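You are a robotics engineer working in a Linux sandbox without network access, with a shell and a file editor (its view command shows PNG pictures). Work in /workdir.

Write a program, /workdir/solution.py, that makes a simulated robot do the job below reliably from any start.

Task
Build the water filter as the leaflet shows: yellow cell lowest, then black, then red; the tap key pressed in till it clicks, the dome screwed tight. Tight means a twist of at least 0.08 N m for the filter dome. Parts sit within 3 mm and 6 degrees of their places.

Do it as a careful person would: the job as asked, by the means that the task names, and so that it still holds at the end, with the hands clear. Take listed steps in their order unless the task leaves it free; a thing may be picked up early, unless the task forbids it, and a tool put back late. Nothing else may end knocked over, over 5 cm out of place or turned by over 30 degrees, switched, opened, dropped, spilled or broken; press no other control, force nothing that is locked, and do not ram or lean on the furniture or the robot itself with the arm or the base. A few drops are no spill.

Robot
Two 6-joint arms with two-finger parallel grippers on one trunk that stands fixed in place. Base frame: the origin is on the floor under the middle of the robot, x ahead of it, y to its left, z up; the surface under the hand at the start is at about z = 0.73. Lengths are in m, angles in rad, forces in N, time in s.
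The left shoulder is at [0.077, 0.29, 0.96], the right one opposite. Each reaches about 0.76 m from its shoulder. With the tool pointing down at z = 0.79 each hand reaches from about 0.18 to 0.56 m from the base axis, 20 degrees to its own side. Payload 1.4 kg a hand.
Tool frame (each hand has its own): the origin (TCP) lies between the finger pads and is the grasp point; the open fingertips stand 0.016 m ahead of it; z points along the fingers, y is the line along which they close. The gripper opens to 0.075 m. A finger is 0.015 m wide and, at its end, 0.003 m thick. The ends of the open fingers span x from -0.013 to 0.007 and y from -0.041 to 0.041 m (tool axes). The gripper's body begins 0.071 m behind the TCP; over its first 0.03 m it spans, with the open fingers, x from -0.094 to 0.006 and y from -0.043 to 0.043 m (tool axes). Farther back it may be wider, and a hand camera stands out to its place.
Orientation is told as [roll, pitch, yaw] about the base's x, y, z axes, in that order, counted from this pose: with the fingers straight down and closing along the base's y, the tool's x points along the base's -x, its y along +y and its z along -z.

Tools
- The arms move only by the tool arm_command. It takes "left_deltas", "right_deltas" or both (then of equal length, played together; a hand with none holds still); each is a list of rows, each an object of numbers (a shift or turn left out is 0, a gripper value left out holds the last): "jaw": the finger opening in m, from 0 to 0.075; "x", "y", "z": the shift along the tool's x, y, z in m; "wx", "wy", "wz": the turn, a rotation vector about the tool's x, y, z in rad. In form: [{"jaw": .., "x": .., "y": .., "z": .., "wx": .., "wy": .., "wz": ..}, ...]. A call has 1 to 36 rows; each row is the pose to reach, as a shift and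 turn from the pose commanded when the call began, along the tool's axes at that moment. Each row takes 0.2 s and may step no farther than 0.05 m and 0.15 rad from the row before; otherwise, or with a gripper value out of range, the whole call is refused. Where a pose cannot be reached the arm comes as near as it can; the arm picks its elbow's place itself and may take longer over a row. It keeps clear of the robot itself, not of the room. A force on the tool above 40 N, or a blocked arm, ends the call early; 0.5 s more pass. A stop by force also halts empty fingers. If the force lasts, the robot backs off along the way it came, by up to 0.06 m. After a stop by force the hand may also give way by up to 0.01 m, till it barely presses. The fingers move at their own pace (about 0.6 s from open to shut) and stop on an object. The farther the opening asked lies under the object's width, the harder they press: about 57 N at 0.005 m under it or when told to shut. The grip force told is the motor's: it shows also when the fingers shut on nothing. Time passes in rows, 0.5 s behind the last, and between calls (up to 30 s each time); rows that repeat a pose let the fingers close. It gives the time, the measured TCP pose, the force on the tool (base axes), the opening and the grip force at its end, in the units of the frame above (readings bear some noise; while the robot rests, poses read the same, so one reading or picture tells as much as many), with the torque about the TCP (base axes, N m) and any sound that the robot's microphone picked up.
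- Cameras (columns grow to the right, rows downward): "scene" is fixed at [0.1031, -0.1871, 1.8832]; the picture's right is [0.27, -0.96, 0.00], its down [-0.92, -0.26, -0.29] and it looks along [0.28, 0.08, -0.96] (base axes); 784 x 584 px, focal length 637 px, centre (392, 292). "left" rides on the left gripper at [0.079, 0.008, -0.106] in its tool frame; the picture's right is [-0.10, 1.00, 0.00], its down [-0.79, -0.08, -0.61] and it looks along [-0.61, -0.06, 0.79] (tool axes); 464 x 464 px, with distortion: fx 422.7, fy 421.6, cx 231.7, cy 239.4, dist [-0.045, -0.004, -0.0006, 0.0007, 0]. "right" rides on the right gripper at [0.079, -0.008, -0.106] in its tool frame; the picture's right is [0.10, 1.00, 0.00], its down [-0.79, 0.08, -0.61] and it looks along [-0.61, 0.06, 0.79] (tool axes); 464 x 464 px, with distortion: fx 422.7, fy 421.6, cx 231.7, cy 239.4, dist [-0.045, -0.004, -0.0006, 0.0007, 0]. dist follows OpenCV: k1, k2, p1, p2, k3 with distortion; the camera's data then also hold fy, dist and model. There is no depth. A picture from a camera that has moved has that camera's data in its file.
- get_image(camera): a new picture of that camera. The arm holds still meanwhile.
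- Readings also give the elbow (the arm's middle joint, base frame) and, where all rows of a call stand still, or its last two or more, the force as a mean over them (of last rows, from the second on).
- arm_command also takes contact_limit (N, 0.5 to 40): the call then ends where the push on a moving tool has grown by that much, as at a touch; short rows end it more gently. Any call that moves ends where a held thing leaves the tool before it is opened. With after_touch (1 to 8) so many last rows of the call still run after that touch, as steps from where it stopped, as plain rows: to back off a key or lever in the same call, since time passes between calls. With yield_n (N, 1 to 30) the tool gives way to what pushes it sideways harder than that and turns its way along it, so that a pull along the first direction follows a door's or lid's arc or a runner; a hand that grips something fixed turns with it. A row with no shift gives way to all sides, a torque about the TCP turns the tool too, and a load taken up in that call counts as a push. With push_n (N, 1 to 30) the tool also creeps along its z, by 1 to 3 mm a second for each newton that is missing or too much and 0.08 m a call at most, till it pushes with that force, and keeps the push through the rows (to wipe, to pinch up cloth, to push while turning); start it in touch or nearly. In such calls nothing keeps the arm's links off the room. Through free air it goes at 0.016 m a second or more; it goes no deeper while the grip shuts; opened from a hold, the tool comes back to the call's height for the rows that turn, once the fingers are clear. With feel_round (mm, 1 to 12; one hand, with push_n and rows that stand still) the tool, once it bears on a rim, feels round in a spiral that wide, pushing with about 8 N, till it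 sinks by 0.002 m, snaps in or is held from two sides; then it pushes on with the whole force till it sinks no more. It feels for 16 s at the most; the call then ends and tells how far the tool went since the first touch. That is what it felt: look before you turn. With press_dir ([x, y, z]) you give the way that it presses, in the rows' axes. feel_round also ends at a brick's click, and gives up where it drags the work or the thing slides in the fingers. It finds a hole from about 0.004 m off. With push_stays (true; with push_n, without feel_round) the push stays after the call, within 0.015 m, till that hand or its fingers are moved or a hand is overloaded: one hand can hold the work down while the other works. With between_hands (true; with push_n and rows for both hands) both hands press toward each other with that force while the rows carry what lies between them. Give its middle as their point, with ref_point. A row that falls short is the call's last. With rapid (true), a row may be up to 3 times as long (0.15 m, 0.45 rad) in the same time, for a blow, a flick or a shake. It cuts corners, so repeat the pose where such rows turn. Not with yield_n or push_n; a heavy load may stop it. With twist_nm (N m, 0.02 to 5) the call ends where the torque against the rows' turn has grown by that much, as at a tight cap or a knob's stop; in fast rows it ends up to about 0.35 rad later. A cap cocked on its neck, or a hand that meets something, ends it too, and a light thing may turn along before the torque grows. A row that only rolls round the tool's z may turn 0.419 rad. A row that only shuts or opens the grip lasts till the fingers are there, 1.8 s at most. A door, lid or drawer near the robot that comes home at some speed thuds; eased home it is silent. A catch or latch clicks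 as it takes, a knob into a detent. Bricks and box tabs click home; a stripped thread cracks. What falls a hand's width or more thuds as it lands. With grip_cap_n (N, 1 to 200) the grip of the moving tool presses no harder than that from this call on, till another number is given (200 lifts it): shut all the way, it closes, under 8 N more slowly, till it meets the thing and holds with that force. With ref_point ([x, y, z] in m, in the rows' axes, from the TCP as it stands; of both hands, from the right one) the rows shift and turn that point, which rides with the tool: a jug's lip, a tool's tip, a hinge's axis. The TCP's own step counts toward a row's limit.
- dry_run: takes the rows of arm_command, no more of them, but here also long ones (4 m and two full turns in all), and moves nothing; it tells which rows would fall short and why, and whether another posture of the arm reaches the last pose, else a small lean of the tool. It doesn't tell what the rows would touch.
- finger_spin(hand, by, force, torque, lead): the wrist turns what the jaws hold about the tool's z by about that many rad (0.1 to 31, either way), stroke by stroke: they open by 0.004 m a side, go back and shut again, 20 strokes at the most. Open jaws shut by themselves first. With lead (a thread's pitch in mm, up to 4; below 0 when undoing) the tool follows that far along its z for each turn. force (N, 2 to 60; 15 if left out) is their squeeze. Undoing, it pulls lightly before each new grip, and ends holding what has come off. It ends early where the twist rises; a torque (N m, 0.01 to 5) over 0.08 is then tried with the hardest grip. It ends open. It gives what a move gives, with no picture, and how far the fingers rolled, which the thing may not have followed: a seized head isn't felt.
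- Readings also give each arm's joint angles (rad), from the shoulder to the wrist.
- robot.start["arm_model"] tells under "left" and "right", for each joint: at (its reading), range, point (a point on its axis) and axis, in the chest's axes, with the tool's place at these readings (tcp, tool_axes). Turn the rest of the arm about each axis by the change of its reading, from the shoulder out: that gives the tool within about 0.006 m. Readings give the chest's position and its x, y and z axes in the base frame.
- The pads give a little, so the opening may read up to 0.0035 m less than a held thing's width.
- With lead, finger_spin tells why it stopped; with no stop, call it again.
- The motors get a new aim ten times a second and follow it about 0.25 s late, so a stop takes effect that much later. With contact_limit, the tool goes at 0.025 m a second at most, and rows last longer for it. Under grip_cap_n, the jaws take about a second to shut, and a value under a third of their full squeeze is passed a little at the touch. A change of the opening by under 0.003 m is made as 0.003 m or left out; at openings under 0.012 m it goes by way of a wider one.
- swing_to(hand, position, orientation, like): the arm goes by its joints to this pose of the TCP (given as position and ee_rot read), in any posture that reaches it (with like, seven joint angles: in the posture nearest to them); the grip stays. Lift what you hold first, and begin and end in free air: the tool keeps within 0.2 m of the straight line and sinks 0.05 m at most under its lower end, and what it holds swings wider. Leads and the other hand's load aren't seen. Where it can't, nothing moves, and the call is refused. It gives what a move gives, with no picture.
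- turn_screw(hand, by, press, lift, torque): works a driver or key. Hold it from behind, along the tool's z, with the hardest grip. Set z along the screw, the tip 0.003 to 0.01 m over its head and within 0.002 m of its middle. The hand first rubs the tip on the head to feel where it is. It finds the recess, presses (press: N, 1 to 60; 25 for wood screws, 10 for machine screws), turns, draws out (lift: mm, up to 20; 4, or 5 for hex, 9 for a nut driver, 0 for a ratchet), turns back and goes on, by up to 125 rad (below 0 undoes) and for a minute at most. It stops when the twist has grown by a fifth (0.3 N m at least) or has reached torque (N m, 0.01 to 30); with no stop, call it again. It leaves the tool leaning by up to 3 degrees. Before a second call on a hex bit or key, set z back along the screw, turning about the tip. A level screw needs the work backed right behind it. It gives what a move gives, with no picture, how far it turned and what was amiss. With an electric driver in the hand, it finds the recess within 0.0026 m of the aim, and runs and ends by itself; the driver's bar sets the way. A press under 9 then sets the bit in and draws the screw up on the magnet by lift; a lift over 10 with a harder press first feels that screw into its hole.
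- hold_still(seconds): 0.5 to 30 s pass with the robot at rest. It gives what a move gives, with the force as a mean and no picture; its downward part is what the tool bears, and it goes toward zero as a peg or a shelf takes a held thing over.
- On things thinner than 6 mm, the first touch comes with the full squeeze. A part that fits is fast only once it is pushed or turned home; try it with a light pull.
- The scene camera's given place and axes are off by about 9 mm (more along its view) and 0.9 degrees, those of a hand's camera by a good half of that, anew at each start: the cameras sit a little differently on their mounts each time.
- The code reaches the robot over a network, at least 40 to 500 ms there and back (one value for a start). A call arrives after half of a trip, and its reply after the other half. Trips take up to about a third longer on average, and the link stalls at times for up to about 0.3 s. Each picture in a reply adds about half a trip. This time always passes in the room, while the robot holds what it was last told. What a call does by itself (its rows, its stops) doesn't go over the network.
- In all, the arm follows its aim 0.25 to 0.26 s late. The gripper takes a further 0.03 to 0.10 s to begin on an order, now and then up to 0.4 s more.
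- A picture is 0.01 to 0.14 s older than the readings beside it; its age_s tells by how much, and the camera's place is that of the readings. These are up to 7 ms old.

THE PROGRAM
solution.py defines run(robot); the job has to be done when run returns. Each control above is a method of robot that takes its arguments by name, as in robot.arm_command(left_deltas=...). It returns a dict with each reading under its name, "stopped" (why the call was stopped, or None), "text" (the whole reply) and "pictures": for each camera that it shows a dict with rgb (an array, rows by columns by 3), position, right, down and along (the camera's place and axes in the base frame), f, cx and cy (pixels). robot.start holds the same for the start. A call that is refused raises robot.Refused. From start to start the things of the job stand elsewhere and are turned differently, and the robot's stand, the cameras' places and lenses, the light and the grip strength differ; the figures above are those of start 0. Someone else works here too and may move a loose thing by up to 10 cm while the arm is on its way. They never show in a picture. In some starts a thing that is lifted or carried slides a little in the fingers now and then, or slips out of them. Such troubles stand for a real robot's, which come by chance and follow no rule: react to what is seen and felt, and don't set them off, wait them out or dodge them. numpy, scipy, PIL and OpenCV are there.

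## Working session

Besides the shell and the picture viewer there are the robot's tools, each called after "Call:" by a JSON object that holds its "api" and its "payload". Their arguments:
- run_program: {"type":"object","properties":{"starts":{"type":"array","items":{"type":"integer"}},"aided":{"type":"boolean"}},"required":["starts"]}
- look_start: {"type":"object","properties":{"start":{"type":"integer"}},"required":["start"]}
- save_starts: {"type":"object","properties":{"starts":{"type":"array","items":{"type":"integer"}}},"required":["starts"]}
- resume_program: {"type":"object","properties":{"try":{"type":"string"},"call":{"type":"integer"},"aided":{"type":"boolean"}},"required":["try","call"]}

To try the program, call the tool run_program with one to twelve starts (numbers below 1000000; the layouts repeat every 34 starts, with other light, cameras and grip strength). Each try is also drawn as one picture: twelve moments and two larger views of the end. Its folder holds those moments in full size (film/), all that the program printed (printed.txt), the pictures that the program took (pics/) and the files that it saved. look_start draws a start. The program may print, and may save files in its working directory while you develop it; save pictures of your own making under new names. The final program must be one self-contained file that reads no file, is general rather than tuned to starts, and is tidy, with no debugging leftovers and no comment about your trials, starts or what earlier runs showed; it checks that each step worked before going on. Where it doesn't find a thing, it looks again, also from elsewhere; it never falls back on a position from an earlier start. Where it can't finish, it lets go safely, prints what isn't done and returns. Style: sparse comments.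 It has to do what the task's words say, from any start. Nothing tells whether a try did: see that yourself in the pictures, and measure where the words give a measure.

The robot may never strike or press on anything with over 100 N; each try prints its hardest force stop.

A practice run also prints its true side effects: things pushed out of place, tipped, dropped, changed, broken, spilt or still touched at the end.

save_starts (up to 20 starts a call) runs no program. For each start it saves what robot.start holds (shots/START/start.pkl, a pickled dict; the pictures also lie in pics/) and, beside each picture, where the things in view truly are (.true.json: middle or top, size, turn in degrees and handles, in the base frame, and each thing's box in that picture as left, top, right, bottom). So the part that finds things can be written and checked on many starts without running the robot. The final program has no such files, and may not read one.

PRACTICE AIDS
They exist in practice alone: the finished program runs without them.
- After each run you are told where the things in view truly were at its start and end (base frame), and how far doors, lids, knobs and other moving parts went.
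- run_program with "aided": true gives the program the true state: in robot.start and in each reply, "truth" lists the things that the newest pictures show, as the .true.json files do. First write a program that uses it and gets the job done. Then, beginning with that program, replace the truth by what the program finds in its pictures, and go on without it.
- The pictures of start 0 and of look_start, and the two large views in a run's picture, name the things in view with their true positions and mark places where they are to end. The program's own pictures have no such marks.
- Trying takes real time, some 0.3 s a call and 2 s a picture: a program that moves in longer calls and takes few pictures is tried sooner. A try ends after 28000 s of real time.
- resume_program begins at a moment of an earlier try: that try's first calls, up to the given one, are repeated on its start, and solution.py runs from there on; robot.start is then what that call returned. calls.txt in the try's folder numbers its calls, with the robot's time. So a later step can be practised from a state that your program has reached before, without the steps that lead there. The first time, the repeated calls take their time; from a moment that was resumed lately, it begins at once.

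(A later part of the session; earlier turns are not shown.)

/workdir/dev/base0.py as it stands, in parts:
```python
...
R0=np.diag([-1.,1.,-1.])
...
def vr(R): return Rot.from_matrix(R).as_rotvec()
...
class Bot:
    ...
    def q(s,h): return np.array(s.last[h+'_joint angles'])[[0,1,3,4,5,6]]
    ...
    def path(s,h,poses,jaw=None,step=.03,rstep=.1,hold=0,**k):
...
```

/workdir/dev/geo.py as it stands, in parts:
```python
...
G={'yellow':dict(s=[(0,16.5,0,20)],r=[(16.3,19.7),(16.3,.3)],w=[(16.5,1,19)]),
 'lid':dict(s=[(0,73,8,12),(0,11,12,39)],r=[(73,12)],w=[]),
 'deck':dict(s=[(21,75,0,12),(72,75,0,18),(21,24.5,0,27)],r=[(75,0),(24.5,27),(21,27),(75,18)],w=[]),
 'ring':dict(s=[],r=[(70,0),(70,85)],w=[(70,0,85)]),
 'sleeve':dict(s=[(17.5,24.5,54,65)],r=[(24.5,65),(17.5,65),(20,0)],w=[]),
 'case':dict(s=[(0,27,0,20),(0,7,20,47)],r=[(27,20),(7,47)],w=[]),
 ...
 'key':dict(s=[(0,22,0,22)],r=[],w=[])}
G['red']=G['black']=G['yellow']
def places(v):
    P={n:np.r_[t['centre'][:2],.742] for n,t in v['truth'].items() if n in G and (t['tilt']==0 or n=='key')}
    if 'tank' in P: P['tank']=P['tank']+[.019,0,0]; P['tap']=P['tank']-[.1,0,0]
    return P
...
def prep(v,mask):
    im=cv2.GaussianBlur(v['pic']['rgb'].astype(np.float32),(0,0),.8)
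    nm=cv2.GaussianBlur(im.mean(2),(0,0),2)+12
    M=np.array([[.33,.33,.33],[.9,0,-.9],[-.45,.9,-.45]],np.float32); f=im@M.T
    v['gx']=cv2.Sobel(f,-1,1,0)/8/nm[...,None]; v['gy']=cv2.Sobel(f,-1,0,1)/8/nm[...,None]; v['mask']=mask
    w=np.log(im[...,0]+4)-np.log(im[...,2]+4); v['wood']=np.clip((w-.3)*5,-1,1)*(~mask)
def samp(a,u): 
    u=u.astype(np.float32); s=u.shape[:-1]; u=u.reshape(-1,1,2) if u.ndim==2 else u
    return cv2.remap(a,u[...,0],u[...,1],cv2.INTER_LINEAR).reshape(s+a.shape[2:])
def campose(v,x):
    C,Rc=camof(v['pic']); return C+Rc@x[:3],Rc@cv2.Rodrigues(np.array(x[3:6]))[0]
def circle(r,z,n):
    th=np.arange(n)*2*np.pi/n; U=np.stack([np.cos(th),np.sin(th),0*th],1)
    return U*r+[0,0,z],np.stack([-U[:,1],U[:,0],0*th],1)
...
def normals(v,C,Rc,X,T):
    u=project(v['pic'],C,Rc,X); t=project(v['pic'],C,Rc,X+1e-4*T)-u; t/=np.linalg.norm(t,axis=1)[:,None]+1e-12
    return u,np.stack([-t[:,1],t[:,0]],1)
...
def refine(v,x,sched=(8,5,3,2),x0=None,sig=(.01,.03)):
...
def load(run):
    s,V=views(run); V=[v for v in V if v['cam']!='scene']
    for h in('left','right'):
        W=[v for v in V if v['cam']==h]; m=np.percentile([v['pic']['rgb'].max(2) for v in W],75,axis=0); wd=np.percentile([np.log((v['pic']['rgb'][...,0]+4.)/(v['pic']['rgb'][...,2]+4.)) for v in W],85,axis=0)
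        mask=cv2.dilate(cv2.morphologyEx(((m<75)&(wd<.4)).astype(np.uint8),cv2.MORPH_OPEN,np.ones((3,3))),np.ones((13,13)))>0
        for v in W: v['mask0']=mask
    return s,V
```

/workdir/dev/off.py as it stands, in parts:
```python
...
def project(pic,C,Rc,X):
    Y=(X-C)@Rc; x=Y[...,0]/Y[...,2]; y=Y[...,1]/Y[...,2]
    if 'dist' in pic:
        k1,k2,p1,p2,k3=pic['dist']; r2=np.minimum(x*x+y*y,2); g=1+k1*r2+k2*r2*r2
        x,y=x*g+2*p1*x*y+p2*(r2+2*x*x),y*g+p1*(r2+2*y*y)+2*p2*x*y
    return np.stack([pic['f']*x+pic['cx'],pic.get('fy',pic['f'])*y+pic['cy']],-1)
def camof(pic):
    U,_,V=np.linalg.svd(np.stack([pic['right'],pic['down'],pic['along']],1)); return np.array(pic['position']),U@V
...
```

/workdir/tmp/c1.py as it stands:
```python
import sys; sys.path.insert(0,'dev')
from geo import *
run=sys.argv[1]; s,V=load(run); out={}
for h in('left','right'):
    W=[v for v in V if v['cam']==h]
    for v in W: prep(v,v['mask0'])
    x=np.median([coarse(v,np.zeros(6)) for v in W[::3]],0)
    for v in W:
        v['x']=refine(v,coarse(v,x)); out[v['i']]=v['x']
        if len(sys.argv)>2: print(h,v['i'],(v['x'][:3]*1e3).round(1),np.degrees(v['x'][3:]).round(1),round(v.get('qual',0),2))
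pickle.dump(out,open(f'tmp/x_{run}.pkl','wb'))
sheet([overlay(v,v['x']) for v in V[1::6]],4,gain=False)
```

View /workdir/tmp/s.png

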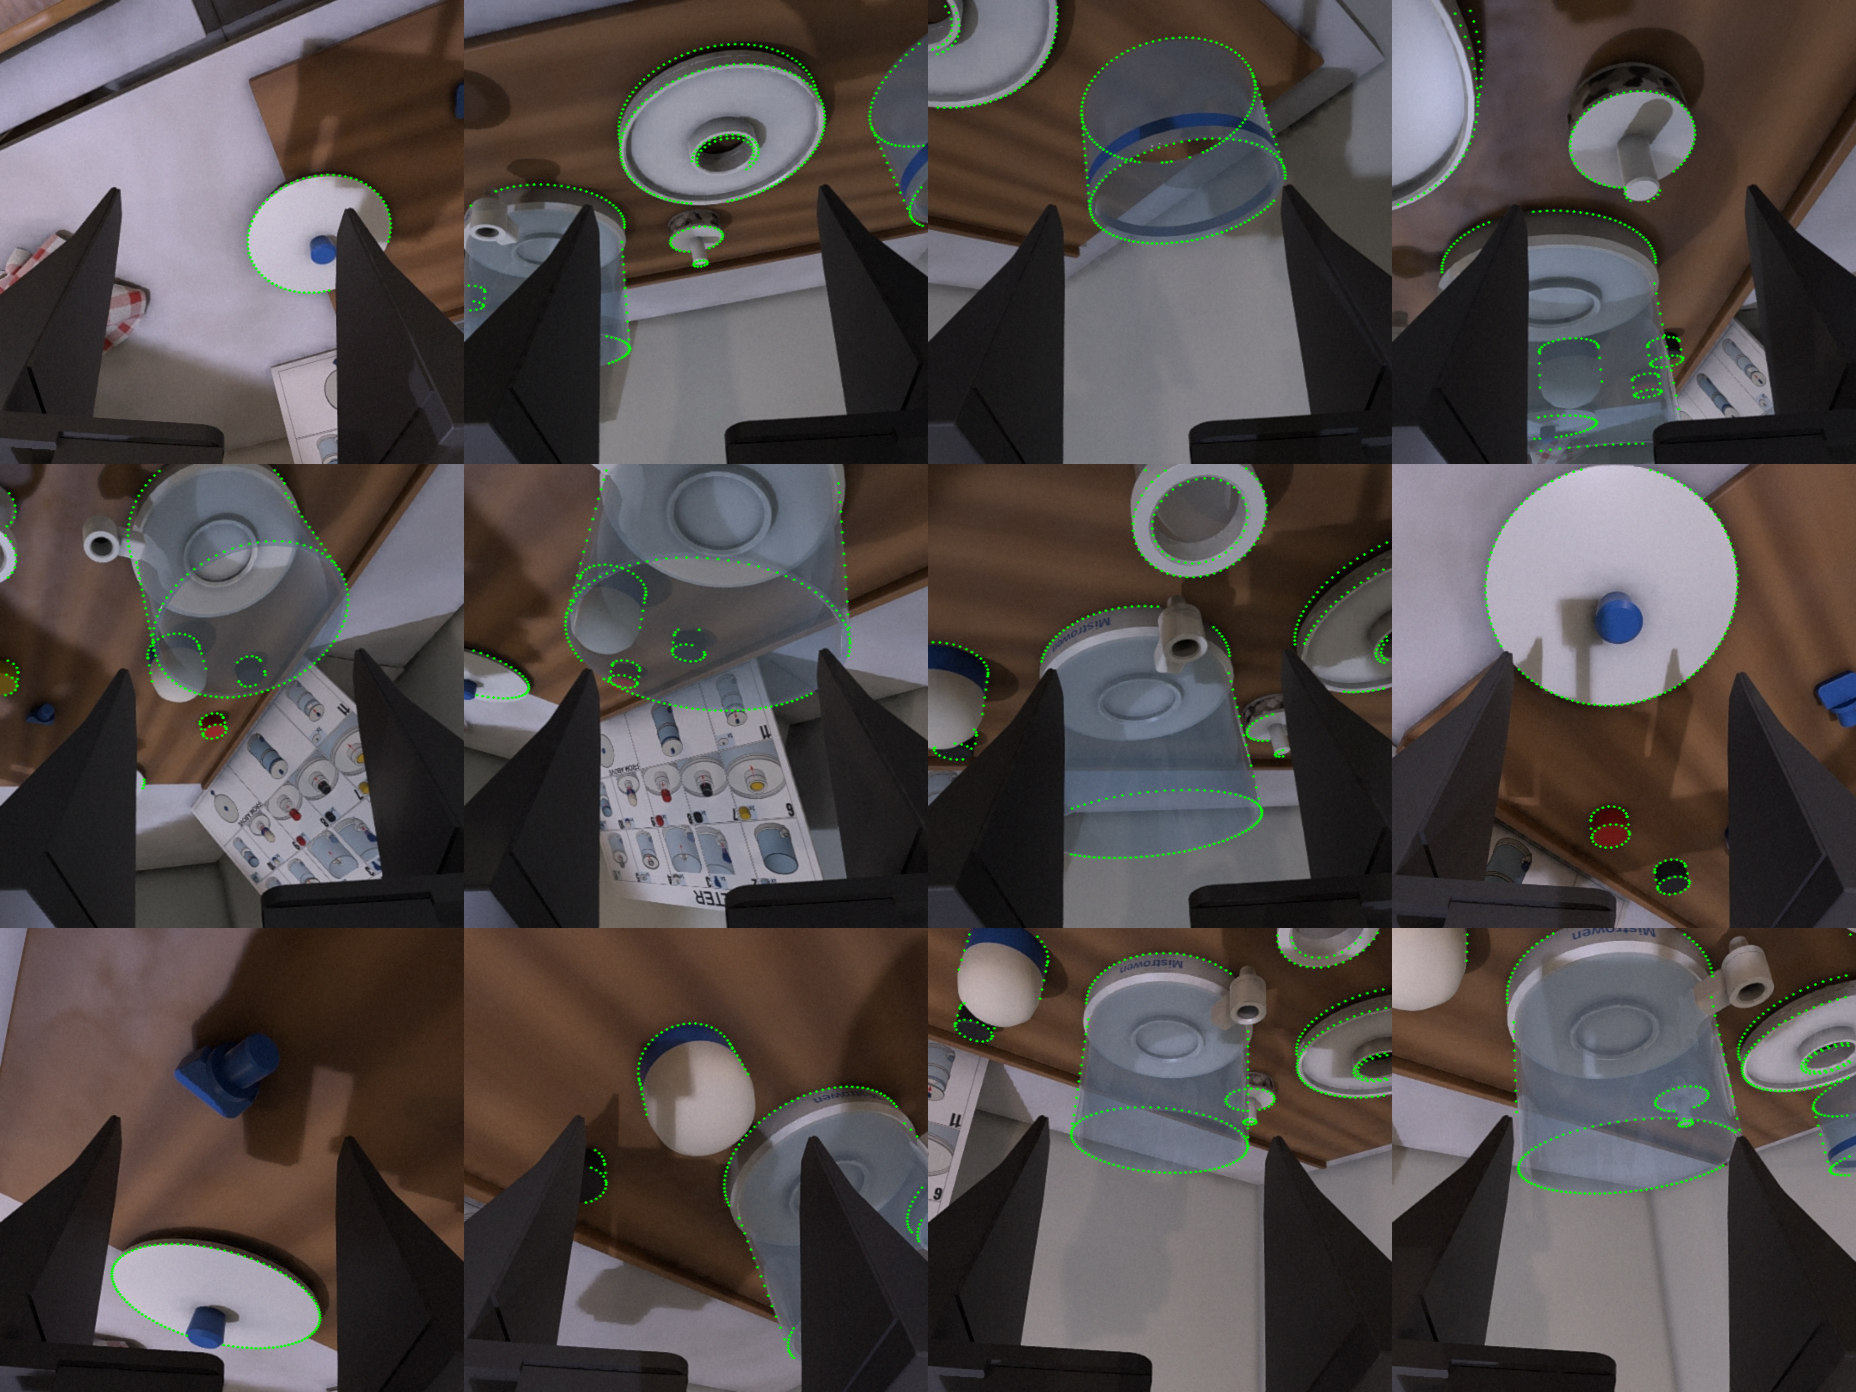

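```bash
cd /workdir; sed -i 's/(m<75)&(wd<.4)/(m<95)\&(wd<.42)/' dev/geo.py; sed -i 's/r=\[(75,0),(24.5,27)/r=[(24.5,27)/' dev/geo.py
cat > tmp/vote.py <<'E'
import sys; sys.path.insert(0,'dev')
from geo import *
RNG={'deck':(15,78,-2,30),'lid':(5,76,-2,42),'sleeve':(12,27,-2,68),'case':(3,30,-2,50),'dome':(5,32,-2,62),'tank':(22,77,-2,26),'ring':(62,74,-2,88),'tap':(2,16,10,60),'yellow':(12,19,-2,23),'tanktop':(60,75,115,130)}
acc={}
for run in sys.argv[1:]:
    s,V=load(run); xs=pickle.load(open(f'tmp/x_{run}.pkl','rb'))
    for v in V:
        prep(v,v['mask0']); x=refine(v,xs[v['i']],(2,))
        if v['obs'] is None or v['qual']<.5 or len(v['obs'][0])<150: continue
        C,Rc=campose(v,x); P=places(v)
        for n,(r0,r1,z0,z1) in RNG.items():
            m=n.replace('top','')
            if m not in P or np.linalg.norm(P[m]-C)>.36 or abs(project(v['pic'],C,Rc,P[m])-232).max()>220: continue
            rr,zz=np.meshgrid(np.arange(r0,r1,.4),np.arange(z1,z0,-.4)); U,T=circle(1,0,24); rr=rr.ravel()*1e-3; zz=zz.ravel()*1e-3
            X=(P[m]+rr[:,None,None]*U+zz[:,None,None]*np.array([0,0,1])).reshape(-1,3); T=np.tile(T,(len(rr),1))
            u,nn=normals(v,C,Rc,X,T); u=u.reshape(-1,24,2); nn=nn.reshape(-1,24,2)
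            gx,gy=samp(v['gx'],u),samp(v['gy'],u); ok=samp((~v['mask']).astype(np.float32),u)
            a=np.linalg.norm(gx*nn[...,:1]+gy*nn[...,1:],axis=2)-np.linalg.norm(gx*nn[...,1:]-gy*nn[...,:1],axis=2)
            a=(np.clip(a,0,.12)*ok).sum(1); acc[n]=acc.get(n,0)+a.reshape(len(np.arange(z1,z0,-.4)),-1)
ims=[]
from scipy.ndimage import maximum_filter
for n,a in acc.items():
    r0,r1,z0,z1=RNG[n]; b=cv2.GaussianBlur(a,(0,0),.7); b=b-cv2.GaussianBlur(a,(0,0),6)*.7; pk=np.argwhere((b==maximum_filter(b,5))&(b>.22*b.max()))
    print(n,[(round(r0+j*.4,1),round(z1-i*.4,1),int(b[i,j]/b.max()*100)) for i,j in sorted(pk.tolist(),key=lambda p:-b[p[0],p[1]])[:12]])
    ims.append(cv2.resize(cv2.applyColorMap((a/a.max()*255).astype(np.uint8),cv2.COLORMAP_INFERNO),None,fx=2,fy=2))
H=max(i.shape[0] for i in ims); cv2.imwrite('tmp/s.png',np.hstack([np.pad(i,((H-i.shape[0],0),(0,6),(0,0)),constant_values=90) for i in ims]))
E
for r in 005_start0 005_start7 005_start21 005_start28; do OMP_NUM_THREADS=1 python3 tmp/c1.py $r; done; python3 tmp/vote.py 005_start0 005_start7 005_start21 005_start28
```

```text
deck [(75.4, 18.8, 100), (21.4, 24.0, 80), (71.0, 17.2, 77), (75.0, 6.0, 56), (25.0, 24.4, 52), (20.6, 6.8, 48), (19.4, 14.0, 44), (67.8, 12.4, 39), (71.0, 11.6, 38), (25.0, 10.8, 34), (25.4, 14.4, 30), (27.8, 12.8, 23)]
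case [(27.4, 20.4, 100), (7.0, 45.6, 77), (27.0, 0.0, 40), (6.6, 19.6, 37)]
ring [(71.2, 77.2, 100), (70.0, 85.2, 95), (71.2, 67.6, 87), (69.6, -0.8, 67), (66.4, 81.2, 57), (68.0, 70.4, 57), (65.2, 72.0, 46), (67.2, 0.4, 33), (66.8, 87.6, 32), (67.6, 62.8, 27), (70.8, 8.8, 25), (70.8, 12.8, 23)]
tank [(74.4, 18.4, 100), (28.8, 24.8, 85), (70.0, 22.0, 66), (26.8, 22.4, 51), (74.0, 0.0, 48), (32.4, 22.0, 44), (30.8, 20.4, 42), (34.4, 21.6, 41), (64.0, 26.0, 29), (75.2, 7.2, 24)]
tap [(7.2, 56.8, 100), (12.0, 57.2, 60), (12.4, 35.6, 48), (5.2, 21.6, 38)]
tanktop [(70.0, 124.8, 100), (66.4, 124.0, 40)]
sleeve [(20.8, 3.2, 100), (17.2, 63.6, 99), (24.4, 64.8, 94), (24.8, 52.8, 48), (22.4, 67.2, 34), (25.2, 59.6, 27)]
yellow [(16.4, 19.4, 100), (16.4, 2.2, 58)]
dome [(29.0, 20.8, 100), (29.0, 0.4, 92), (26.6, 46.4, 65), (20.2, 54.0, 53), (29.4, 36.8, 41), (29.8, 29.6, 33), (21.0, 15.2, 28), (18.2, 13.6, 27), (10.6, 57.6, 25), (7.8, 58.4, 24)]
lid [(73.0, 12.0, 100), (12.6, 35.6, 89), (10.6, 18.8, 47), (9.8, 39.6, 35), (15.8, 29.6, 29)]
```

View /workdir/tmp/s.png

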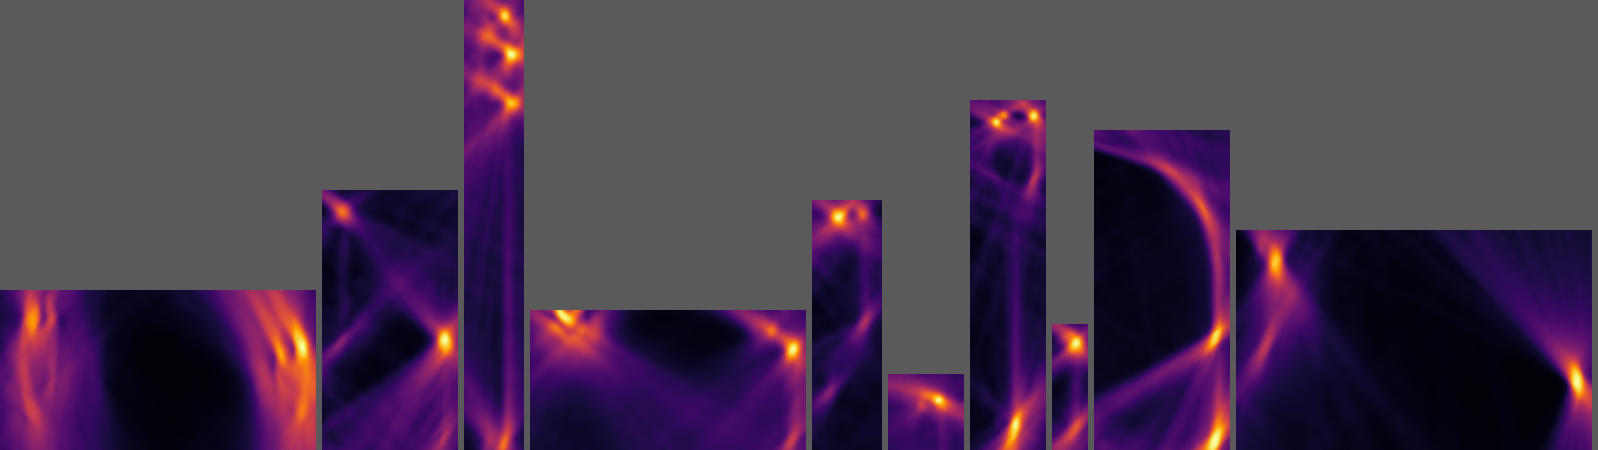

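```bash
cd /workdir; python3 - <<'E'
import re
s=open('dev/geo.py').read()
a=s.index("G={"); b=s.index("G['red']")
s=s[:a]+"""G={'yellow':dict(s=[(0,16.5,0,20)],r=[(16.4,19.5),(16.3,.5)],w=[(16.5,2,18)]),
 'lid':dict(s=[(0,73,8,12),(0,10,12,39),(0,12,28,37)],r=[(73,12),(12.6,36)],w=[]),
 'deck':dict(s=[(21,75,7,11),(71.3,75,7,19),(21,24.5,7,26)],r=[(75,19),(71.3,18.5),(21.2,25.5),(24.7,26),(75,7),(71,11.5),(24.7,11.5),(21,7)],w=[]),
 'ring':dict(s=[],r=[(70,0),(70,85),(70.6,77),(70.6,68)],w=[(70,2,65)]),
 'sleeve':dict(s=[(17.5,24.5,53,65)],r=[(24.5,65),(17.3,64),(20.5,1),(24.5,53)],w=[(20.5,4,50),(24.5,54,64)]),
 'case':dict(s=[(0,27,0,20),(0,7,20,47)],r=[(27.2,20.4),(7,46),(27,0)],w=[(7,23,44)]),
 'dome':dict(s=[(0,29,0,40),(0,24,40,50),(0,14,50,57)],r=[(29,0),(29,21)],w=[(29,2,35)]),
 'tank':dict(s=[(0,74,0,18),(0,70,18,21.5)],r=[(74,0),(70,125),(74.2,18.4),(70,22),(28.8,25),(66.4,124.5)],w=[(70,25,122)]),
 'tap':dict(s=[(7,12,36,57)],r=[(7.2,57),(12,57),(12,36)],w=[(12,38,55)]),
 'key':dict(s=[(0,22,0,22)],r=[],w=[])}
"""+s[b:]
open('dev/geo.py','w').write(s)
E
cat > tmp/ba.py <<'E'
import sys; sys.path.insert(0,'dev')
import geo
from geo import *
runs=sys.argv[1:]; W=[]
for run in runs:
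    s,V=load(run); xs=pickle.load(open(f'tmp/x_{run}.pkl','rb'))
    for v in V:
        prep(v,v['mask0']); v['x']=xs[v['i']]; v['run']=run; W.append(v)
        for k in('wood',): del v[k]
        v['gx']=v['gx'].astype(np.float32); v['pic']={k:a for k,a in v['pic'].items() if k!='rgb'}
off={}
pl=geo.places
def places2(v):
    P=pl(v)
    for n in P: P[n]=P[n]+np.r_[off.get(key(v,n),(0,0)),0]
    return P
def key(v,n): return n if n in('tank','tap') else (v['run'],n,tuple(v['truth'][n]['centre']))
geo.places=places2
for it in range(5):
    idx={}; blocks=[]
    ix=lambda k:idx.setdefault(k,len(idx))
    for v in W:
        v['x']=refine(v,v['x'],(4,2) if it<2 else (1.5,),sig=(.02,.06))
        if v['obs'] is None or v['qual']<.45: continue
        X,T,ID,m,n,w,r=v['obs']; C,Rc=campose(v,v['x']); P=places2(v)
        u=project(v['pic'],C,Rc,X); D=np.stack([((project(v['pic'],C,Rc,X+1e-5*e)-u)*n).sum(1)/1e-2 for e in np.eye(3)],1)
        Jc=np.stack([((project(v['pic'],*campose(v,v['x']+1e-5*e),X)-u)*n).sum(1)/1e-5 for e in np.eye(6)],1)
        ww=w/np.sqrt(1+(r/.5)**2); J=np.zeros((len(X),300))
        for j,(nm,t,k) in enumerate(ID):
            e=(X[j]-P[nm])[:2]; e/=np.linalg.norm(e); g='yellow' if nm in('red','black') else nm
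            J[j,ix((g,t,k,0))]=D[j,:2]@e
            if t=='r': J[j,ix((g,t,k,1))]=D[j,2]
            J[j,ix(('o',key(v,nm),0))]=D[j,0]; J[j,ix(('o',key(v,nm),1))]=D[j,1]
        J*=ww[:,None]; Jc*=ww[:,None]; rr=r*ww; Hc=np.linalg.inv(Jc.T@Jc+np.diag([1e3]*3+[1e2]*3)); B=Jc.T@J
        blocks.append((J.T@J-B.T@Hc@B,J.T@rr-B.T@Hc@(Jc.T@rr),(ww**2*r**2).sum(),(ww**2).sum()))
    N=len(idx); H=sum(b[0] for b in blocks)[:N,:N]; g=sum(b[1] for b in blocks)[:N]
    for k,i in idx.items():
        if k[0]=='o': pr=10 if k[1]!='tap' else .1; H[i,i]+=pr; g[i]+=pr*off.get(k[1],(0,0))[k[2]]*1e3
        else: H[i,i]+=3000 if k in(('tank','r',1,1),('sleeve','r',0,1),('tank','r',0,1),('dome','r',0,1)) else 2
    d=-np.linalg.solve(H,g)
    for k,i in idx.items():
        if k[0]=='o': o=np.array(off.get(k[1],(0.,0.))); o[k[2]]+=d[i]*1e-3; off[k[1]]=o
        else: e=list(G[k[0]][k[1]][k[2]]); e[k[3]]=round(e[k[3]]+float(d[i]),2); G[k[0]][k[1]][k[2]]=tuple(e)
    print(it,len(blocks),np.sqrt(sum(b[2] for b in blocks)/sum(b[3] for b in blocks)))
for n,g in G.items(): print(n,g['r'],g['w'])
print(off['tank']*1e3,off['tap']*1e3)
st={}
for v in W:
    if v['obs'] is None or v['qual']<.45: continue
    X,T,ID,m,n,w,r=v['obs']
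    for j,k in enumerate(ID): st.setdefault(tuple(k),[]).append(w[j]*(abs(r[j])<.7))
print({'%s%s%d'%k:round(float(np.mean(a)),2) for k,a in sorted(st.items())})
pickle.dump([{k:v.get(k) for k in('run','i','cam','x','q','qprev','p','R','J','qual','pic','tag')} for v in W if v['obs'] is not None],open('tmp/poses.pkl','wb'))
E
time OMP_NUM_THREADS=1 python3 tmp/ba.py 005_start0 005_start7 005_start21 005_start28
```

```text
0 256 0.41602935629173726
1 261 0.34566468441589754
2 264 0.31954137775211033
3 262 0.313014679192574
4 262 0.3107877577905884
yellow [(16.45, 18.28), (16.23, 1.19)] [(16.32, 2, 18)]
lid [(73.53, 11.45), (12.86, 35.47)] []
deck [(75.24, 20.75), (71.14, 19.02), (20.98, 26.09), (25.04, 26.37), (75.21, 8.0), (71.22, 12.79), (25.03, 12.93), (21.08, 7.87)] []
ring [(70.01, 0.95), (69.77, 84.85), (70.26, 77.73), (70.17, 68.07)] [(70.02, 2, 65)]
sleeve [(24.59, 64.91), (17.28, 63.49), (20.8, 2.7), (24.66, 52.39)] [(20.6, 4, 50), (24.58, 54, 64)]
case [(27.34, 20.69), (7.08, 46.11), (27.26, 1.2)] [(7.01, 23, 44)]
dome [(28.9, 0.05), (29.11, 20.68)] [(29.07, 2, 35)]
tank [(74.15, 0.05), (70.03, 124.97), (74.27, 18.0), (69.99, 21.92), (28.54, 24.94), (66.51, 124.57)] [(70.14, 25, 122)]
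tap [(7.05, 57.18), (12.08, 57.87), (12.18, 35.99)] [(12.07, 38, 55)]
key [] []
red [(16.45, 18.28), (16.23, 1.19)] [(16.32, 2, 18)]
black [(16.45, 18.28), (16.23, 1.19)] [(16.32, 2, 18)]
[ 0.0899 -0.0149] [-0.11   -0.1051]
{'blackr0': 0.66, 'blackr1': 0.73, 'blackw0': 0.77, 'caser0': 0.87, 'caser1': 0.66, 'caser2': 0.56, 'casew0': 0.38, 'deckr0': 0.94, 'deckr1': 0.8, 'deckr2': 0.85, 'deckr3': 0.57, 'deckr4': 0.77, 'deckr5': 0.55, 'deckr6': 0.63, 'deckr7': 0.81, 'domer0': 0.82, 'domer1': 0.81, 'domew0': 0.81, 'lidr0': 0.87, 'lidr1': 0.8, 'redr0': 0.84, 'redr1': 0.79, 'redw0': 0.81, 'ringr0': 0.44, 'ringr1': 0.41, 'ringr2': 0.76, 'ringr3': 0.77, 'ringw0': 0.7, 'sleever0': 0.76, 'sleever1': 0.87, 'sleever2': 0.4, 'sleever3': 0.67, 'sleevew0': 0.68, 'sleevew1': 0.7, 'tankr0': 0.84, 'tankr1': 0.5, 'tankr2': 0.74, 'tankr3': 0.63, 'tankr4': 0.56, 'tankr5': 0.34, 'tankw0': 0.68, 'tapr0': 0.92, 'tapr1': 0.77, 'tapr2': 0.71, 'tapw0': 0.68, 'yellowr0': 0.82, 'yellowr1': 0.69, 'yelloww0': 0.77}
real	0m39.532s
user	0m37.329s
sys	0m2.122s
```

```bash
cd /workdir; cat > dev/errm.py <<'E'
from geo import *
PT=np.array([[.06,0,.919],[.08,0,.96],[.08,0,1.224],[.325,0,1.284],[.3645,0,1.21],[.325,0,1.1746]])
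QN=np.array([0,0,np.pi/2,np.pi/2,np.pi/2,0])
def axes(h):
    s=1 if h=='left' else -1
    return np.array([[0,0,-s],[0,1,0],[0,1,0],[0,1,0],[s,0,0],[0,0,s]],float),PT+[0,.3*s,0],np.array([.281,.3*s,1.0437])
def fk(h,q,extra=None):
    AX,P0,p0=axes(h); R=np.eye(3); t=np.zeros(3); P=[];A=[]
    for i in range(6):
        P.append(R@P0[i]+t); A.append(R@AX[i]); r=cv2.Rodrigues(AX[i]*(q[i]-QN[i]))[0]
        if extra is not None: r=cv2.Rodrigues(extra[i])[0]@r
        t=t+R@(P0[i]-r@P0[i]); R=R@r
    return R@p0+t,R@R0,np.array(P),np.array(A)
def grav(h,q):
    p,R,P,A=fk(h,q); W=p-.1662*R[:,2]-.044*R[:,0]
    ms=[(1.3,(P[1]+P[2])/2,1),(.9,(P[2]+P[3])/2,2),(.45,P[4],3),(.4,W+.01*R[:,2],4),(.6,W+.075*R[:,2]+.005*R[:,0],5)]
    return np.array([sum(m*9.81*A[i]@np.cross(c-P[i],[0,0,-1]) for m,c,k in ms if k>=i) for i in range(6)])
MOUNT={}
for h,s in(('left',1),('right',-1)):
    U,_,V_=np.linalg.svd(np.array([[-.0975*s,-.7868,-.6092],[.9952,-.077*s,-.0595*s],[0,-.6123,.7906]])); MOUNT[h]=(np.array([.0792,.0077*s,-.1073]),U@V_)
E
cat > tmp/e.py <<'E'
import sys; sys.path.insert(0,'dev')
from errm import *
D=pickle.load(open('tmp/poses.pkl','rb'))
for run in sorted(set(v['run'] for v in D)):
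  for h in('left','right'):
    W=[v for v in D if v['run']==run and v['cam']==h and v['qual']>.55 and v['qprev'] is not None]
    for v in W:
        v['C'],v['Rc']=campose(v,v['x']); v['g']=grav(h,v['q']); v['sg']=np.tanh((v['q']-v['qprev'])/.02)
        S=np.linalg.inv(v['J'].T@v['J'])*1.5**2+np.diag([.0003**2]*3+[.001**2]*3); v['L']=np.linalg.cholesky(np.linalg.inv(S)).T
    def res(x,v,mode):
        dq=x[:6].copy(); ex=None
        if 'g' in mode: dq+=x[12:18]*v['g']
        if 'b' in mode: dq+=x[18:24]*v['sg']
        if 's' in mode: dq+=x[24:30]*(v['q']-[0,.5,1.3,1,1.57,0])
        if 'p' in mode: dq+=x[48:54]*np.tanh(v['g']/.03)
        if 'e' in mode: ex=x[30:48].reshape(6,3)
        p,R,_,_=fk(h,v['q']+dq,ex); c,M=MOUNT[h]; C=p+R@(c+x[6:9]); Rc=R@M@cv2.Rodrigues(x[9:12])[0]
        return np.r_[Rc.T@(v['C']-C),cv2.Rodrigues(Rc.T@v['Rc'])[0].ravel()]
    sig=np.r_[[.05]*6,[.005]*3,[.01]*3,[.02]*6,[.02]*6,[.05]*6,[.02]*18,[.02]*6]
    for mode in('','g','b','s','e','p','gb','gbspe'):
        o=least_squares(lambda x:np.r_[np.concatenate([v['L']@res(x,v,mode) for v in W]),x/sig],np.zeros(54),loss='soft_l1',x_scale=sig,max_nfev=12)
        r=np.array([res(o.x,v,mode) for v in W]); md=np.median(abs(r),0)*1.48
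        print(run[9:],h,len(W),mode.ljust(5),int(o.cost),(md[:3]*1e3).round(1),np.degrees(md[3:]).round(2),*(['off',np.degrees(o.x[:6]).round(1)] if mode=='' else []),*([np.degrees(o.x[12:24]).round(1)] if mode=='gb' else []))
  if run=='005_start21': break
E
time OMP_NUM_THREADS=1 python3 tmp/e.py
```

```text
0 left 36       573 [3.5 3.  1.3] [0.26 0.26 0.33] off [ 0.  -0.9  2.7 -3.9 -1.   2.2]
0 left 36 g     454 [3.  2.  1.4] [0.3  0.24 0.37]
0 left 36 b     549 [2.9 3.1 1.2] [0.28 0.21 0.39]
0 left 36 s     352 [2.3 1.6 1.1] [0.26 0.38 0.26]
0 left 36 e     397 [1.8 1.5 1.3] [0.14 0.18 0.2 ]
0 left 36 p     569 [3.4 3.1 1.5] [0.27 0.25 0.37]
0 left 36 gb    442 [2.8 1.9 1.4] [0.3  0.22 0.39] [-0.   0.2 -0.1  0.6  1.5  0.2 -0.1 -0.1 -0.1 -0.  -0.1 -0. ]
0 left 36 gbspe 207 [1.6 1.1 1. ] [0.14 0.25 0.12]
0 right 29       427 [1.6 3.  2.4] [0.19 0.19 0.14] off [-0.8  1.1 -0.9  2.1 -0.9 -0.8]
0 right 29 g     370 [1.5 2.4 1.8] [0.21 0.17 0.25]
0 right 29 b     384 [1.3 2.  1.9] [0.14 0.17 0.16]
0 right 29 s     276 [1.8 1.3 1.6] [0.24 0.34 0.31]
0 right 29 e     351 [1.9 2.2 1.6] [0.26 0.22 0.18]
0 right 29 p     403 [1.4 3.  2.2] [0.19 0.18 0.07]
0 right 29 gb    337 [1.6 1.7 2. ] [0.17 0.13 0.18] [ 0.  -0.1  0.3  0.4 -0.  -0.  -0.2  0.   0.   0.1 -0.1 -0.1]
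0 right 29 gbspe 182 [1.4 1.2 0.8] [0.17 0.19 0.34]
21 left 34       229 [1.6 1.6 0.8] [0.26 0.16 0.29] off [-0.4  0.2  0.1 -0.5 -0.9  0.5]
21 left 34 g     180 [1.5 1.1 0.7] [0.25 0.17 0.21]
21 left 34 b     206 [1.9 1.8 1. ] [0.31 0.15 0.22]
21 left 34 s     179 [1.3 1.3 0.8] [0.24 0.19 0.2 ]
21 left 34 e     150 [1.1 1.  0.6] [0.11 0.1  0.2 ]
21 left 34 p     214 [1.6 1.6 0.6] [0.24 0.16 0.27]
21 left 34 gb    159 [1.4 1.4 0.7] [0.27 0.17 0.18] [-0.   0.1  0.1  0.3  1.   0.1 -0.1 -0.   0.   0.  -0.1  0. ]
21 left 34 gbspe 150 [1.3 1.  0.9] [0.18 0.14 0.18]
21 right 29       487 [5.8 4.4 2.6] [0.53 0.44 0.48] off [ 0.  -2.3  3.4 -4.1 -1.2  1.2]
21 right 29 g     417 [5.7 3.5 1.9] [0.63 0.37 0.57]
21 right 29 b     457 [5.4 4.1 3.3] [0.45 0.45 0.47]
21 right 29 s     281 [4.3 2.5 1.3] [0.55 0.69 0.42]
21 right 29 e     392 [4.3 6.5 3.5] [0.67 0.43 0.24]
21 right 29 p     483 [5.8 4.9 2.8] [0.48 0.33 0.44]
21 right 29 gb    390 [6.2 2.9 2.5] [0.47 0.42 0.47] [-0.   0.2 -0.3  1.   2.1  0.1 -0.1 -0.2 -0.4 -0.5  0.   0.1]
21 right 29 gbspe 179 [3.2 2.3 1.3] [0.32 0.63 0.22]
real	1m17.647s
user	1m17.534s
sys	0m0.060s
```

```bash
cd /workdir; cat > tmp/e2.py <<'E'
import sys; sys.path.insert(0,'dev')
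from errm import *
D=pickle.load(open('tmp/poses.pkl','rb'))
for run,h in(('005_start21','right'),('005_start0','left')):
    W=[v for v in D if v['run']==run and v['cam']==h and v['qual']>.55 and v['qprev'] is not None]
    for v in W[::2]:
        C,Rc=campose(v,v['x']); p,R,_,_=fk(h,v['q']); c,M=MOUNT[h]; Rt=Rc@M.T; pt=C-Rt@c; C0,R0c=camof(v['pic'])
        S=np.sqrt(np.diag(np.linalg.inv(v['J'].T@v['J'])))
        print(v['i'],v['q'].round(2),'p-fk',((v['p']-p)*1e3).round(1),'cam',((C0-v['p']-v['R']@c)*1e3).round(1),'tcp err',((pt-v['p'])*1e3).round(1),'rot',np.degrees(vr(Rt@R.T)).round(1),round(S[:3].max()*1e3,1))
E
python3 tmp/e2.py
```

```text
4 [-0.64  0.04  1.7   1.4   1.58 -0.13] p-fk [ 0.4  0.1 -0.1] cam [0.2 0.5 0. ] tcp err [  7.1 -10.8   1.7] rot [-1.3 -4.2 -1.6] 4.0
82 [-0.01  0.28  2.08  0.61  1.83  0.8 ] p-fk [-0.3 -0.2 -0. ] cam [ 0.5  0.4 -0.4] tcp err [ 1.7 -6.   5.4] rot [ 1.3 -3.8 -1.6] 0.7
86 [-0.05  0.18  2.25  0.37  1.66 -0.18] p-fk [-0.2 -0.  -0.2] cam [ 0.4  0.2 -0.5] tcp err [ 5.  -1.1  7.1] rot [ 1.7 -4.4 -0.9] 0.6
90 [-0.23  0.13  2.16  0.63  1.4  -0.94] p-fk [ 0.2 -0.3  0.2] cam [ 0.3 -0.  -0.3] tcp err [5.5 0.5 6.4] rot [ 1.4 -4.5 -1.1] 0.6
94 [-0.33  0.58  1.66  1.02  1.4   0.79] p-fk [-0.4  0.1  0. ] cam [0.5 0.7 0.1] tcp err [  0.9 -10.3   0.5] rot [-0.3 -3.9 -1.9] 1.0
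100 [0.5  0.38 2.32 0.03 2.17 0.72] p-fk [ 0.3 -0.   0.3] cam [ 0.5 -0.1 -0.3] tcp err [-10.4   3.8  11.6] rot [ 3.  -2.6  0.4] 14.4
104 [0.48 0.42 2.11 0.47 2.1  1.22] p-fk [-0.4 -0.4 -0.2] cam [ 0.5 -0.2 -0.3] tcp err [-0.4 -5.  10.3] rot [ 3.8 -2.1 -1.5] 2.9
112 [ 1.08  0.85  1.47  0.94  1.86 -0.37] p-fk [-0.1  0.2 -0.3] cam [ 0.6 -0.5 -0.1] tcp err [-3.7 10.  -9.5] rot [ 3.7 -1.6 -1.8] 1.6
116 [0.61 0.55 1.58 1.12 1.49 0.09] p-fk [-0.   0.   0.2] cam [-0.1 -0.1 -0. ] tcp err [ 3.4  7.1 -3.9] rot [ 2.6 -3.2 -1.6] 0.6
120 [ 0.57  0.49  1.72  1.02  1.33 -0.97] p-fk [ 0.7 -0.1  0.2] cam [ 0.1  0.2 -0.3] tcp err [-1.2 11.6 -1. ] rot [ 3.3 -2.9 -1.8] 0.6
126 [ 0.51  0.55  1.36  0.88  1.34 -0.49] p-fk [ 0.3 -0.3 -0.2] cam [ 0.4  0.4 -0.2] tcp err [0.9 7.6 7. ] rot [ 2.9 -2.5 -1. ] 0.3
132 [ 0.77 -0.27  2.25  0.51  1.75  0.3 ] p-fk [ 0.1 -0.   0.1] cam [ 1.   0.5 -0.1] tcp err [-2.5  5.7 10. ] rot [ 3.3 -2.  -0.4] 0.6
136 [0.56 0.21 1.42 1.18 1.5  0.07] p-fk [0.  0.1 0.4] cam [ 0.4  0.3 -0.2] tcp err [1.5 7.5 5.7] rot [ 2.7 -2.8 -1. ] 0.7
144 [0.93 0.8  1.1  1.3  1.94 1.15] p-fk [ 0.2 -0.  -0.1] cam [ 0.2  0.2 -0.1] tcp err [-1.7  4.2 -2.4] rot [ 2.7 -1.9 -1.5] 0.5
148 [ 0.63  0.08  2.41 -0.03  1.37 -0.01] p-fk [ 0.5 -0.3  0.2] cam [0.7 0.8 0.1] tcp err [-1.8  4.1 11.6] rot [ 3.  -2.3 -0.5] 0.4
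3 [-0.14 -0.13  1.86  1.41  1.58 -0.04] p-fk [-0.2  0.2  0. ] cam [-1.3  0.7  0.4] tcp err [ 1.2 -2.3 -4.3] rot [-0.8 -3.2  2. ] 0.8
8 [ 0.4  -0.13  2.42  0.48  1.63  0.63] p-fk [0.3 0.  0.4] cam [-1.2  0.9  0.5] tcp err [-0.  -6.7  2.3] rot [-2.4 -2.   1.7] 0.4
12 [ 0.35 -0.08  2.21  0.75  1.57 -1.02] p-fk [-0.1 -0.1 -0.1] cam [-0.8  1.1  0.5] tcp err [-5.5 -4.6 -1.4] rot [-2.4 -2.3  1.6] 0.4
16 [ 0.78 -0.14  2.28  0.78  1.96  0.64] p-fk [-0.1  0.1  0.2] cam [-0.9  0.8  0.3] tcp err [ -3.8 -10.   -2.8] rot [-3.  -1.4  1.8] 0.5
20 [0.33 0.23 2.09 0.61 1.54 0.22] p-fk [-0.  -0.   0.3] cam [-1.1  1.   0.4] tcp err [-0.8 -6.  -0.4] rot [-2.  -2.1  2.1] 0.4
24 [-0.05  0.05  2.11  0.79  1.76  0.34] p-fk [ 0.2 -0.1  0.1] cam [-1.1  0.8  0.6] tcp err [ 2.5 -1.8 -1.8] rot [-1.6 -3.3  1.8] 0.5
28 [ 0.38 -0.08  2.13  1.03  2.06  1.1 ] p-fk [ 0.1  0.2 -0.5] cam [-1.2  1.3  0.7] tcp err [ 1.5 -4.7 -2.8] rot [-2.5 -2.7  2. ] 0.8
34 [ 0.24  0.68  1.54  0.57  1.38 -0.04] p-fk [-0.2  0.6 -0.7] cam [-1.1  0.5  0.5] tcp err [-1.6 -3.5  1.8] rot [-1.7 -1.8  2. ] 0.7
38 [ 0.24  0.84  1.24  0.91  1.19 -1.14] p-fk [-0.1  0.2  0.2] cam [-1.   0.6  0.4] tcp err [-4.4 -3.  -1. ] rot [-1.6 -1.7  1.7] 0.3
42 [1.01 0.52 1.71 0.71 1.72 0.  ] p-fk [-0.3 -0.1 -0.1] cam [-0.9  0.9  0.5] tcp err [-8.2 -8.7 -4.8] rot [-2.5 -0.6  1.9] 0.3
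46 [0.88 0.81 1.18 1.25 1.58 0.55] p-fk [ 0.1 -0.1  0.8] cam [-1.6  1.2  0.2] tcp err [ -5.9 -10.5  -7.4] rot [-2.  -1.4  2.1] 0.3
50 [0.64 0.18 1.9  0.5  1.61 0.26] p-fk [-0.4  0.4 -0.3] cam [-0.9  0.4  0.5] tcp err [-4.7 -9.5  2.7] rot [-2.5 -1.   1.1] 0.5
54 [ 0.63  0.44  1.4   0.94  1.59 -0.68] p-fk [-0.2 -0.5  0.1] cam [-0.9  0.9  0.8] tcp err [-6.5 -6.9 -1.1] rot [-2.5 -1.4  1.4] 0.4
58 [0.72 0.88 0.8  1.28 1.86 0.84] p-fk [-0.2 -0.2  0.2] cam [-1.  1.  0.] tcp err [-1.  -8.2 -3.8] rot [-2.6 -1.2  1.9] 0.3
62 [ 0.65  0.48  1.36  0.97  1.61 -0.54] p-fk [ 0.1  0.3 -0.2] cam [-1.   1.   0.7] tcp err [-5.6 -6.4 -2. ] rot [-2.4 -1.2  1.8] 0.4
66 [ 0.61  0.29  1.4   1.13  1.6  -0.22] p-fk [-0.  -0.4  0.1] cam [-1.1  0.9  0.3] tcp err [-5.1 -8.3 -1.1] rot [-2.5 -1.4  1.8] 0.6
70 [ 0.77  0.16  2.19  0.23  1.59 -0.06] p-fk [0.1 0.1 0.2] cam [-0.8  0.7  0.7] tcp err [-5.8 -7.8  1.9] rot [-2.6 -0.8  1.3] 0.3
74 [0.99 0.69 1.31 1.15 2.02 1.3 ] p-fk [-0.1  0.1 -0.1] cam [-0.8  1.1  0.5] tcp err [-1.9 -8.6 -6.3] rot [-2.8 -0.9  2.3] 0.2
```

```bash
cd /workdir; cat > tmp/e3.py <<'E'
import sys; sys.path.insert(0,'dev')
from errm import *
D=pickle.load(open('tmp/poses.pkl','rb'))
def skew(v): return np.array([[0,-v[2],v[1]],[v[2],0,-v[0]],[-v[1],v[0],0]])
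def basis(v,h):
    p,R,P,A=fk(h,v['q']); g=grav(h,v['q']); sg=np.tanh((v['q']-v['qprev'])/.02); c=R@MOUNT[h][0]
    Jt=np.vstack([np.cross(A,p-P).T,A.T]); Z=np.zeros((3,3)); I=np.eye(3); qq=v['q']-[0,.5,1.3,1,1.57,0]
    B={'o':(Jt,.05),'m':(np.block([[R,skew(c)@R],[Z,R]]),np.repeat([.004,.008],3)),'g':(Jt*g,.02),'b':(Jt*sg,.01),'s':(Jt*qq,.05),
       'd':(Jt*np.repeat([1,0],3)[:,None],.05),'t':(np.vstack([I,Z]),.02),'r':(np.vstack([Z,I]),.02),'k':(np.vstack([-skew(p-P[0]),I]),.02),
       'l':(np.vstack([np.stack([P[2]-P[1],P[3]-P[2],P[4]-P[3]],1),Z]),.05),'c':(np.hstack([Jt*np.sin(v['q']),Jt*np.cos(v['q'])]),.05),
       'C':(np.hstack([Jt*np.sin(2*v['q']),Jt*np.cos(2*v['q'])]),.05),
       'a':(np.vstack([np.kron(I,p-[.4,0,.88]),np.zeros((3,9))]),.1),'T':(np.vstack([R,Z]),.02),'u':(np.vstack([np.stack([A[1],np.cross(A[1],[0,0,1]),[0,0,1]],1),Z]),.02)}
    return p,R,B
for run in sorted(set(v['run'] for v in D)):
  for h in('left','right'):
    W=[v for v in D if v['run']==run and v['cam']==h and v['qual']>.55 and v['qprev'] is not None]
    for v in W:
        C,Rc=campose(v,v['x']); p,R,v['B']=basis(v,h); c,M=MOUNT[h]; Rt=Rc@M.T; pt=C-Rt@c; v['e']=np.r_[pt-v['p'],vr(Rt@v['R'].T)]
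        Tm=np.block([[Rc,skew(Rt@c)@Rc],[np.zeros((3,3)),Rc]]); S=Tm@np.linalg.inv(v['J'].T@v['J'])@Tm.T*1.0+np.diag([.0004**2]*3+[.001**2]*3); v['L']=np.linalg.cholesky(np.linalg.inv(S)).T; v['good']=S[0,0]+S[1,1]+S[2,2]<.0015**2
    line=[]
    for mode in sys.argv[1:]:
        A=np.array([np.hstack([v['B'][k][0]*v['B'][k][1] for k in mode]) for v in W]); e=np.array([v['e'] for v in W]); L=np.array([v['L'] for v in W]); w=np.ones(len(W))
        for it in range(6):
            AA=(L@A*w[:,None,None]).reshape(-1,A.shape[2]); b=((L@e[...,None])[...,0]*w[:,None]).ravel(); x=np.linalg.solve(AA.T@AA+np.eye(A.shape[2]),AA.T@b)
            r=e-A@x; chi=((L@r[...,None])[...,0]**2).mean(1); w=1/np.sqrt(1+chi/(3*np.median(chi)))
        gd=np.array([v['good'] for v in W]); line.append('%s %.1f %.1f/%.2f'%(mode,np.median(chi),np.median(np.linalg.norm(r[gd,:3],axis=1))*1e3,np.degrees(np.median(np.linalg.norm(r[gd,3:],axis=1)))))
        if mode=='omd' and 0: print(np.degrees(x[:6]*.05).round(1),np.degrees(x[:6]*.05+x[12:]*.05).round(1))
    print(run[9:],h[0],' | '.join(line))
E
OMP_NUM_THREADS=1 python3 tmp/e3.py om omd omt omtk oml omu oma omc omdt omdtg omdtb omtl
```

```text
0 l om 19.7 3.7/0.39 | omd 9.2 3.0/0.33 | omt 5.1 1.4/0.32 | omtk 1.8 1.0/0.22 | oml 8.9 2.6/0.35 | omu 8.0 2.6/0.35 | oma 9.3 2.5/0.40 | omc 8.6 2.2/0.42 | omdt 3.6 1.3/0.31 | omdtg 2.4 1.2/0.25 | omdtb 2.6 0.9/0.27 | omtl 4.6 1.5/0.33
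0 r om 19.7 4.0/0.25 | omd 14.7 3.4/0.25 | omt 2.7 1.2/0.19 | omtk 2.0 1.1/0.17 | oml 17.0 2.9/0.24 | omu 13.0 3.3/0.27 | oma 4.5 1.7/0.27 | omc 8.6 2.4/0.40 | omdt 2.4 1.3/0.21 | omdtg 2.0 1.0/0.22 | omdtb 1.8 0.8/0.18 | omtl 2.3 1.0/0.21
21 l om 5.9 1.8/0.36 | omd 4.5 1.7/0.33 | omt 4.0 1.1/0.34 | omtk 1.5 1.0/0.19 | oml 4.7 1.4/0.36 | omu 3.7 1.4/0.31 | oma 3.6 1.2/0.33 | omc 3.7 1.4/0.35 | omdt 3.2 1.2/0.31 | omdtg 2.7 1.1/0.27 | omdtb 2.3 1.0/0.26 | omtl 3.8 1.2/0.34
21 r om 20.8 5.1/0.63 | omd 19.6 5.1/0.50 | omt 7.1 1.9/0.64 | omtk 1.9 1.0/0.25 | oml 18.7 5.0/0.54 | omu 17.3 4.5/0.55 | oma 7.3 2.6/0.55 | omc 9.3 3.1/0.63 | omdt 5.1 1.9/0.51 | omdtg 4.7 1.7/0.47 | omdtb 4.7 1.7/0.51 | omtl 6.2 2.0/0.60
28 l om 8.2 2.8/0.28 | omd 4.8 2.3/0.21 | omt 2.2 0.9/0.21 | omtk 2.0 1.0/0.21 | oml 5.2 2.2/0.24 | omu 4.6 1.7/0.23 | oma 2.9 1.1/0.32 | omc 4.5 1.7/0.30 | omdt 1.6 0.9/0.22 | omdtg 1.2 0.7/0.18 | omdtb 1.2 0.7/0.20 | omtl 1.5 0.8/0.21
28 r om 10.1 2.0/0.41 | omd 8.3 2.1/0.41 | omt 8.1 1.8/0.46 | omtk 2.0 0.8/0.22 | oml 7.0 2.0/0.39 | omu 8.2 2.0/0.39 | oma 4.4 1.2/0.38 | omc 5.8 1.6/0.38 | omdt 5.1 1.7/0.40 | omdtg 3.5 1.2/0.30 | omdtb 3.1 1.4/0.38 | omtl 6.0 1.8/0.44
7 l om 7.6 2.3/0.37 | omd 4.8 1.9/0.34 | omt 3.8 1.1/0.34 | omtk 1.9 0.9/0.21 | oml 5.3 1.7/0.35 | omu 4.4 1.4/0.33 | oma 4.7 1.5/0.36 | omc 3.3 1.2/0.32 | omdt 3.2 1.2/0.33 | omdtg 1.9 0.7/0.26 | omdtb 2.3 0.9/0.30 | omtl 3.3 1.2/0.34
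7 r om 6.1 2.0/0.35 | omd 6.9 1.9/0.34 | omt 5.0 1.5/0.37 | omtk 2.2 0.8/0.25 | oml 6.5 1.8/0.33 | omu 6.6 1.8/0.34 | oma 3.7 0.9/0.33 | omc 4.1 1.6/0.31 | omdt 4.0 1.5/0.33 | omdtg 3.4 1.1/0.29 | omdtb 2.7 1.2/0.27 | omtl 4.7 1.4/0.35
```

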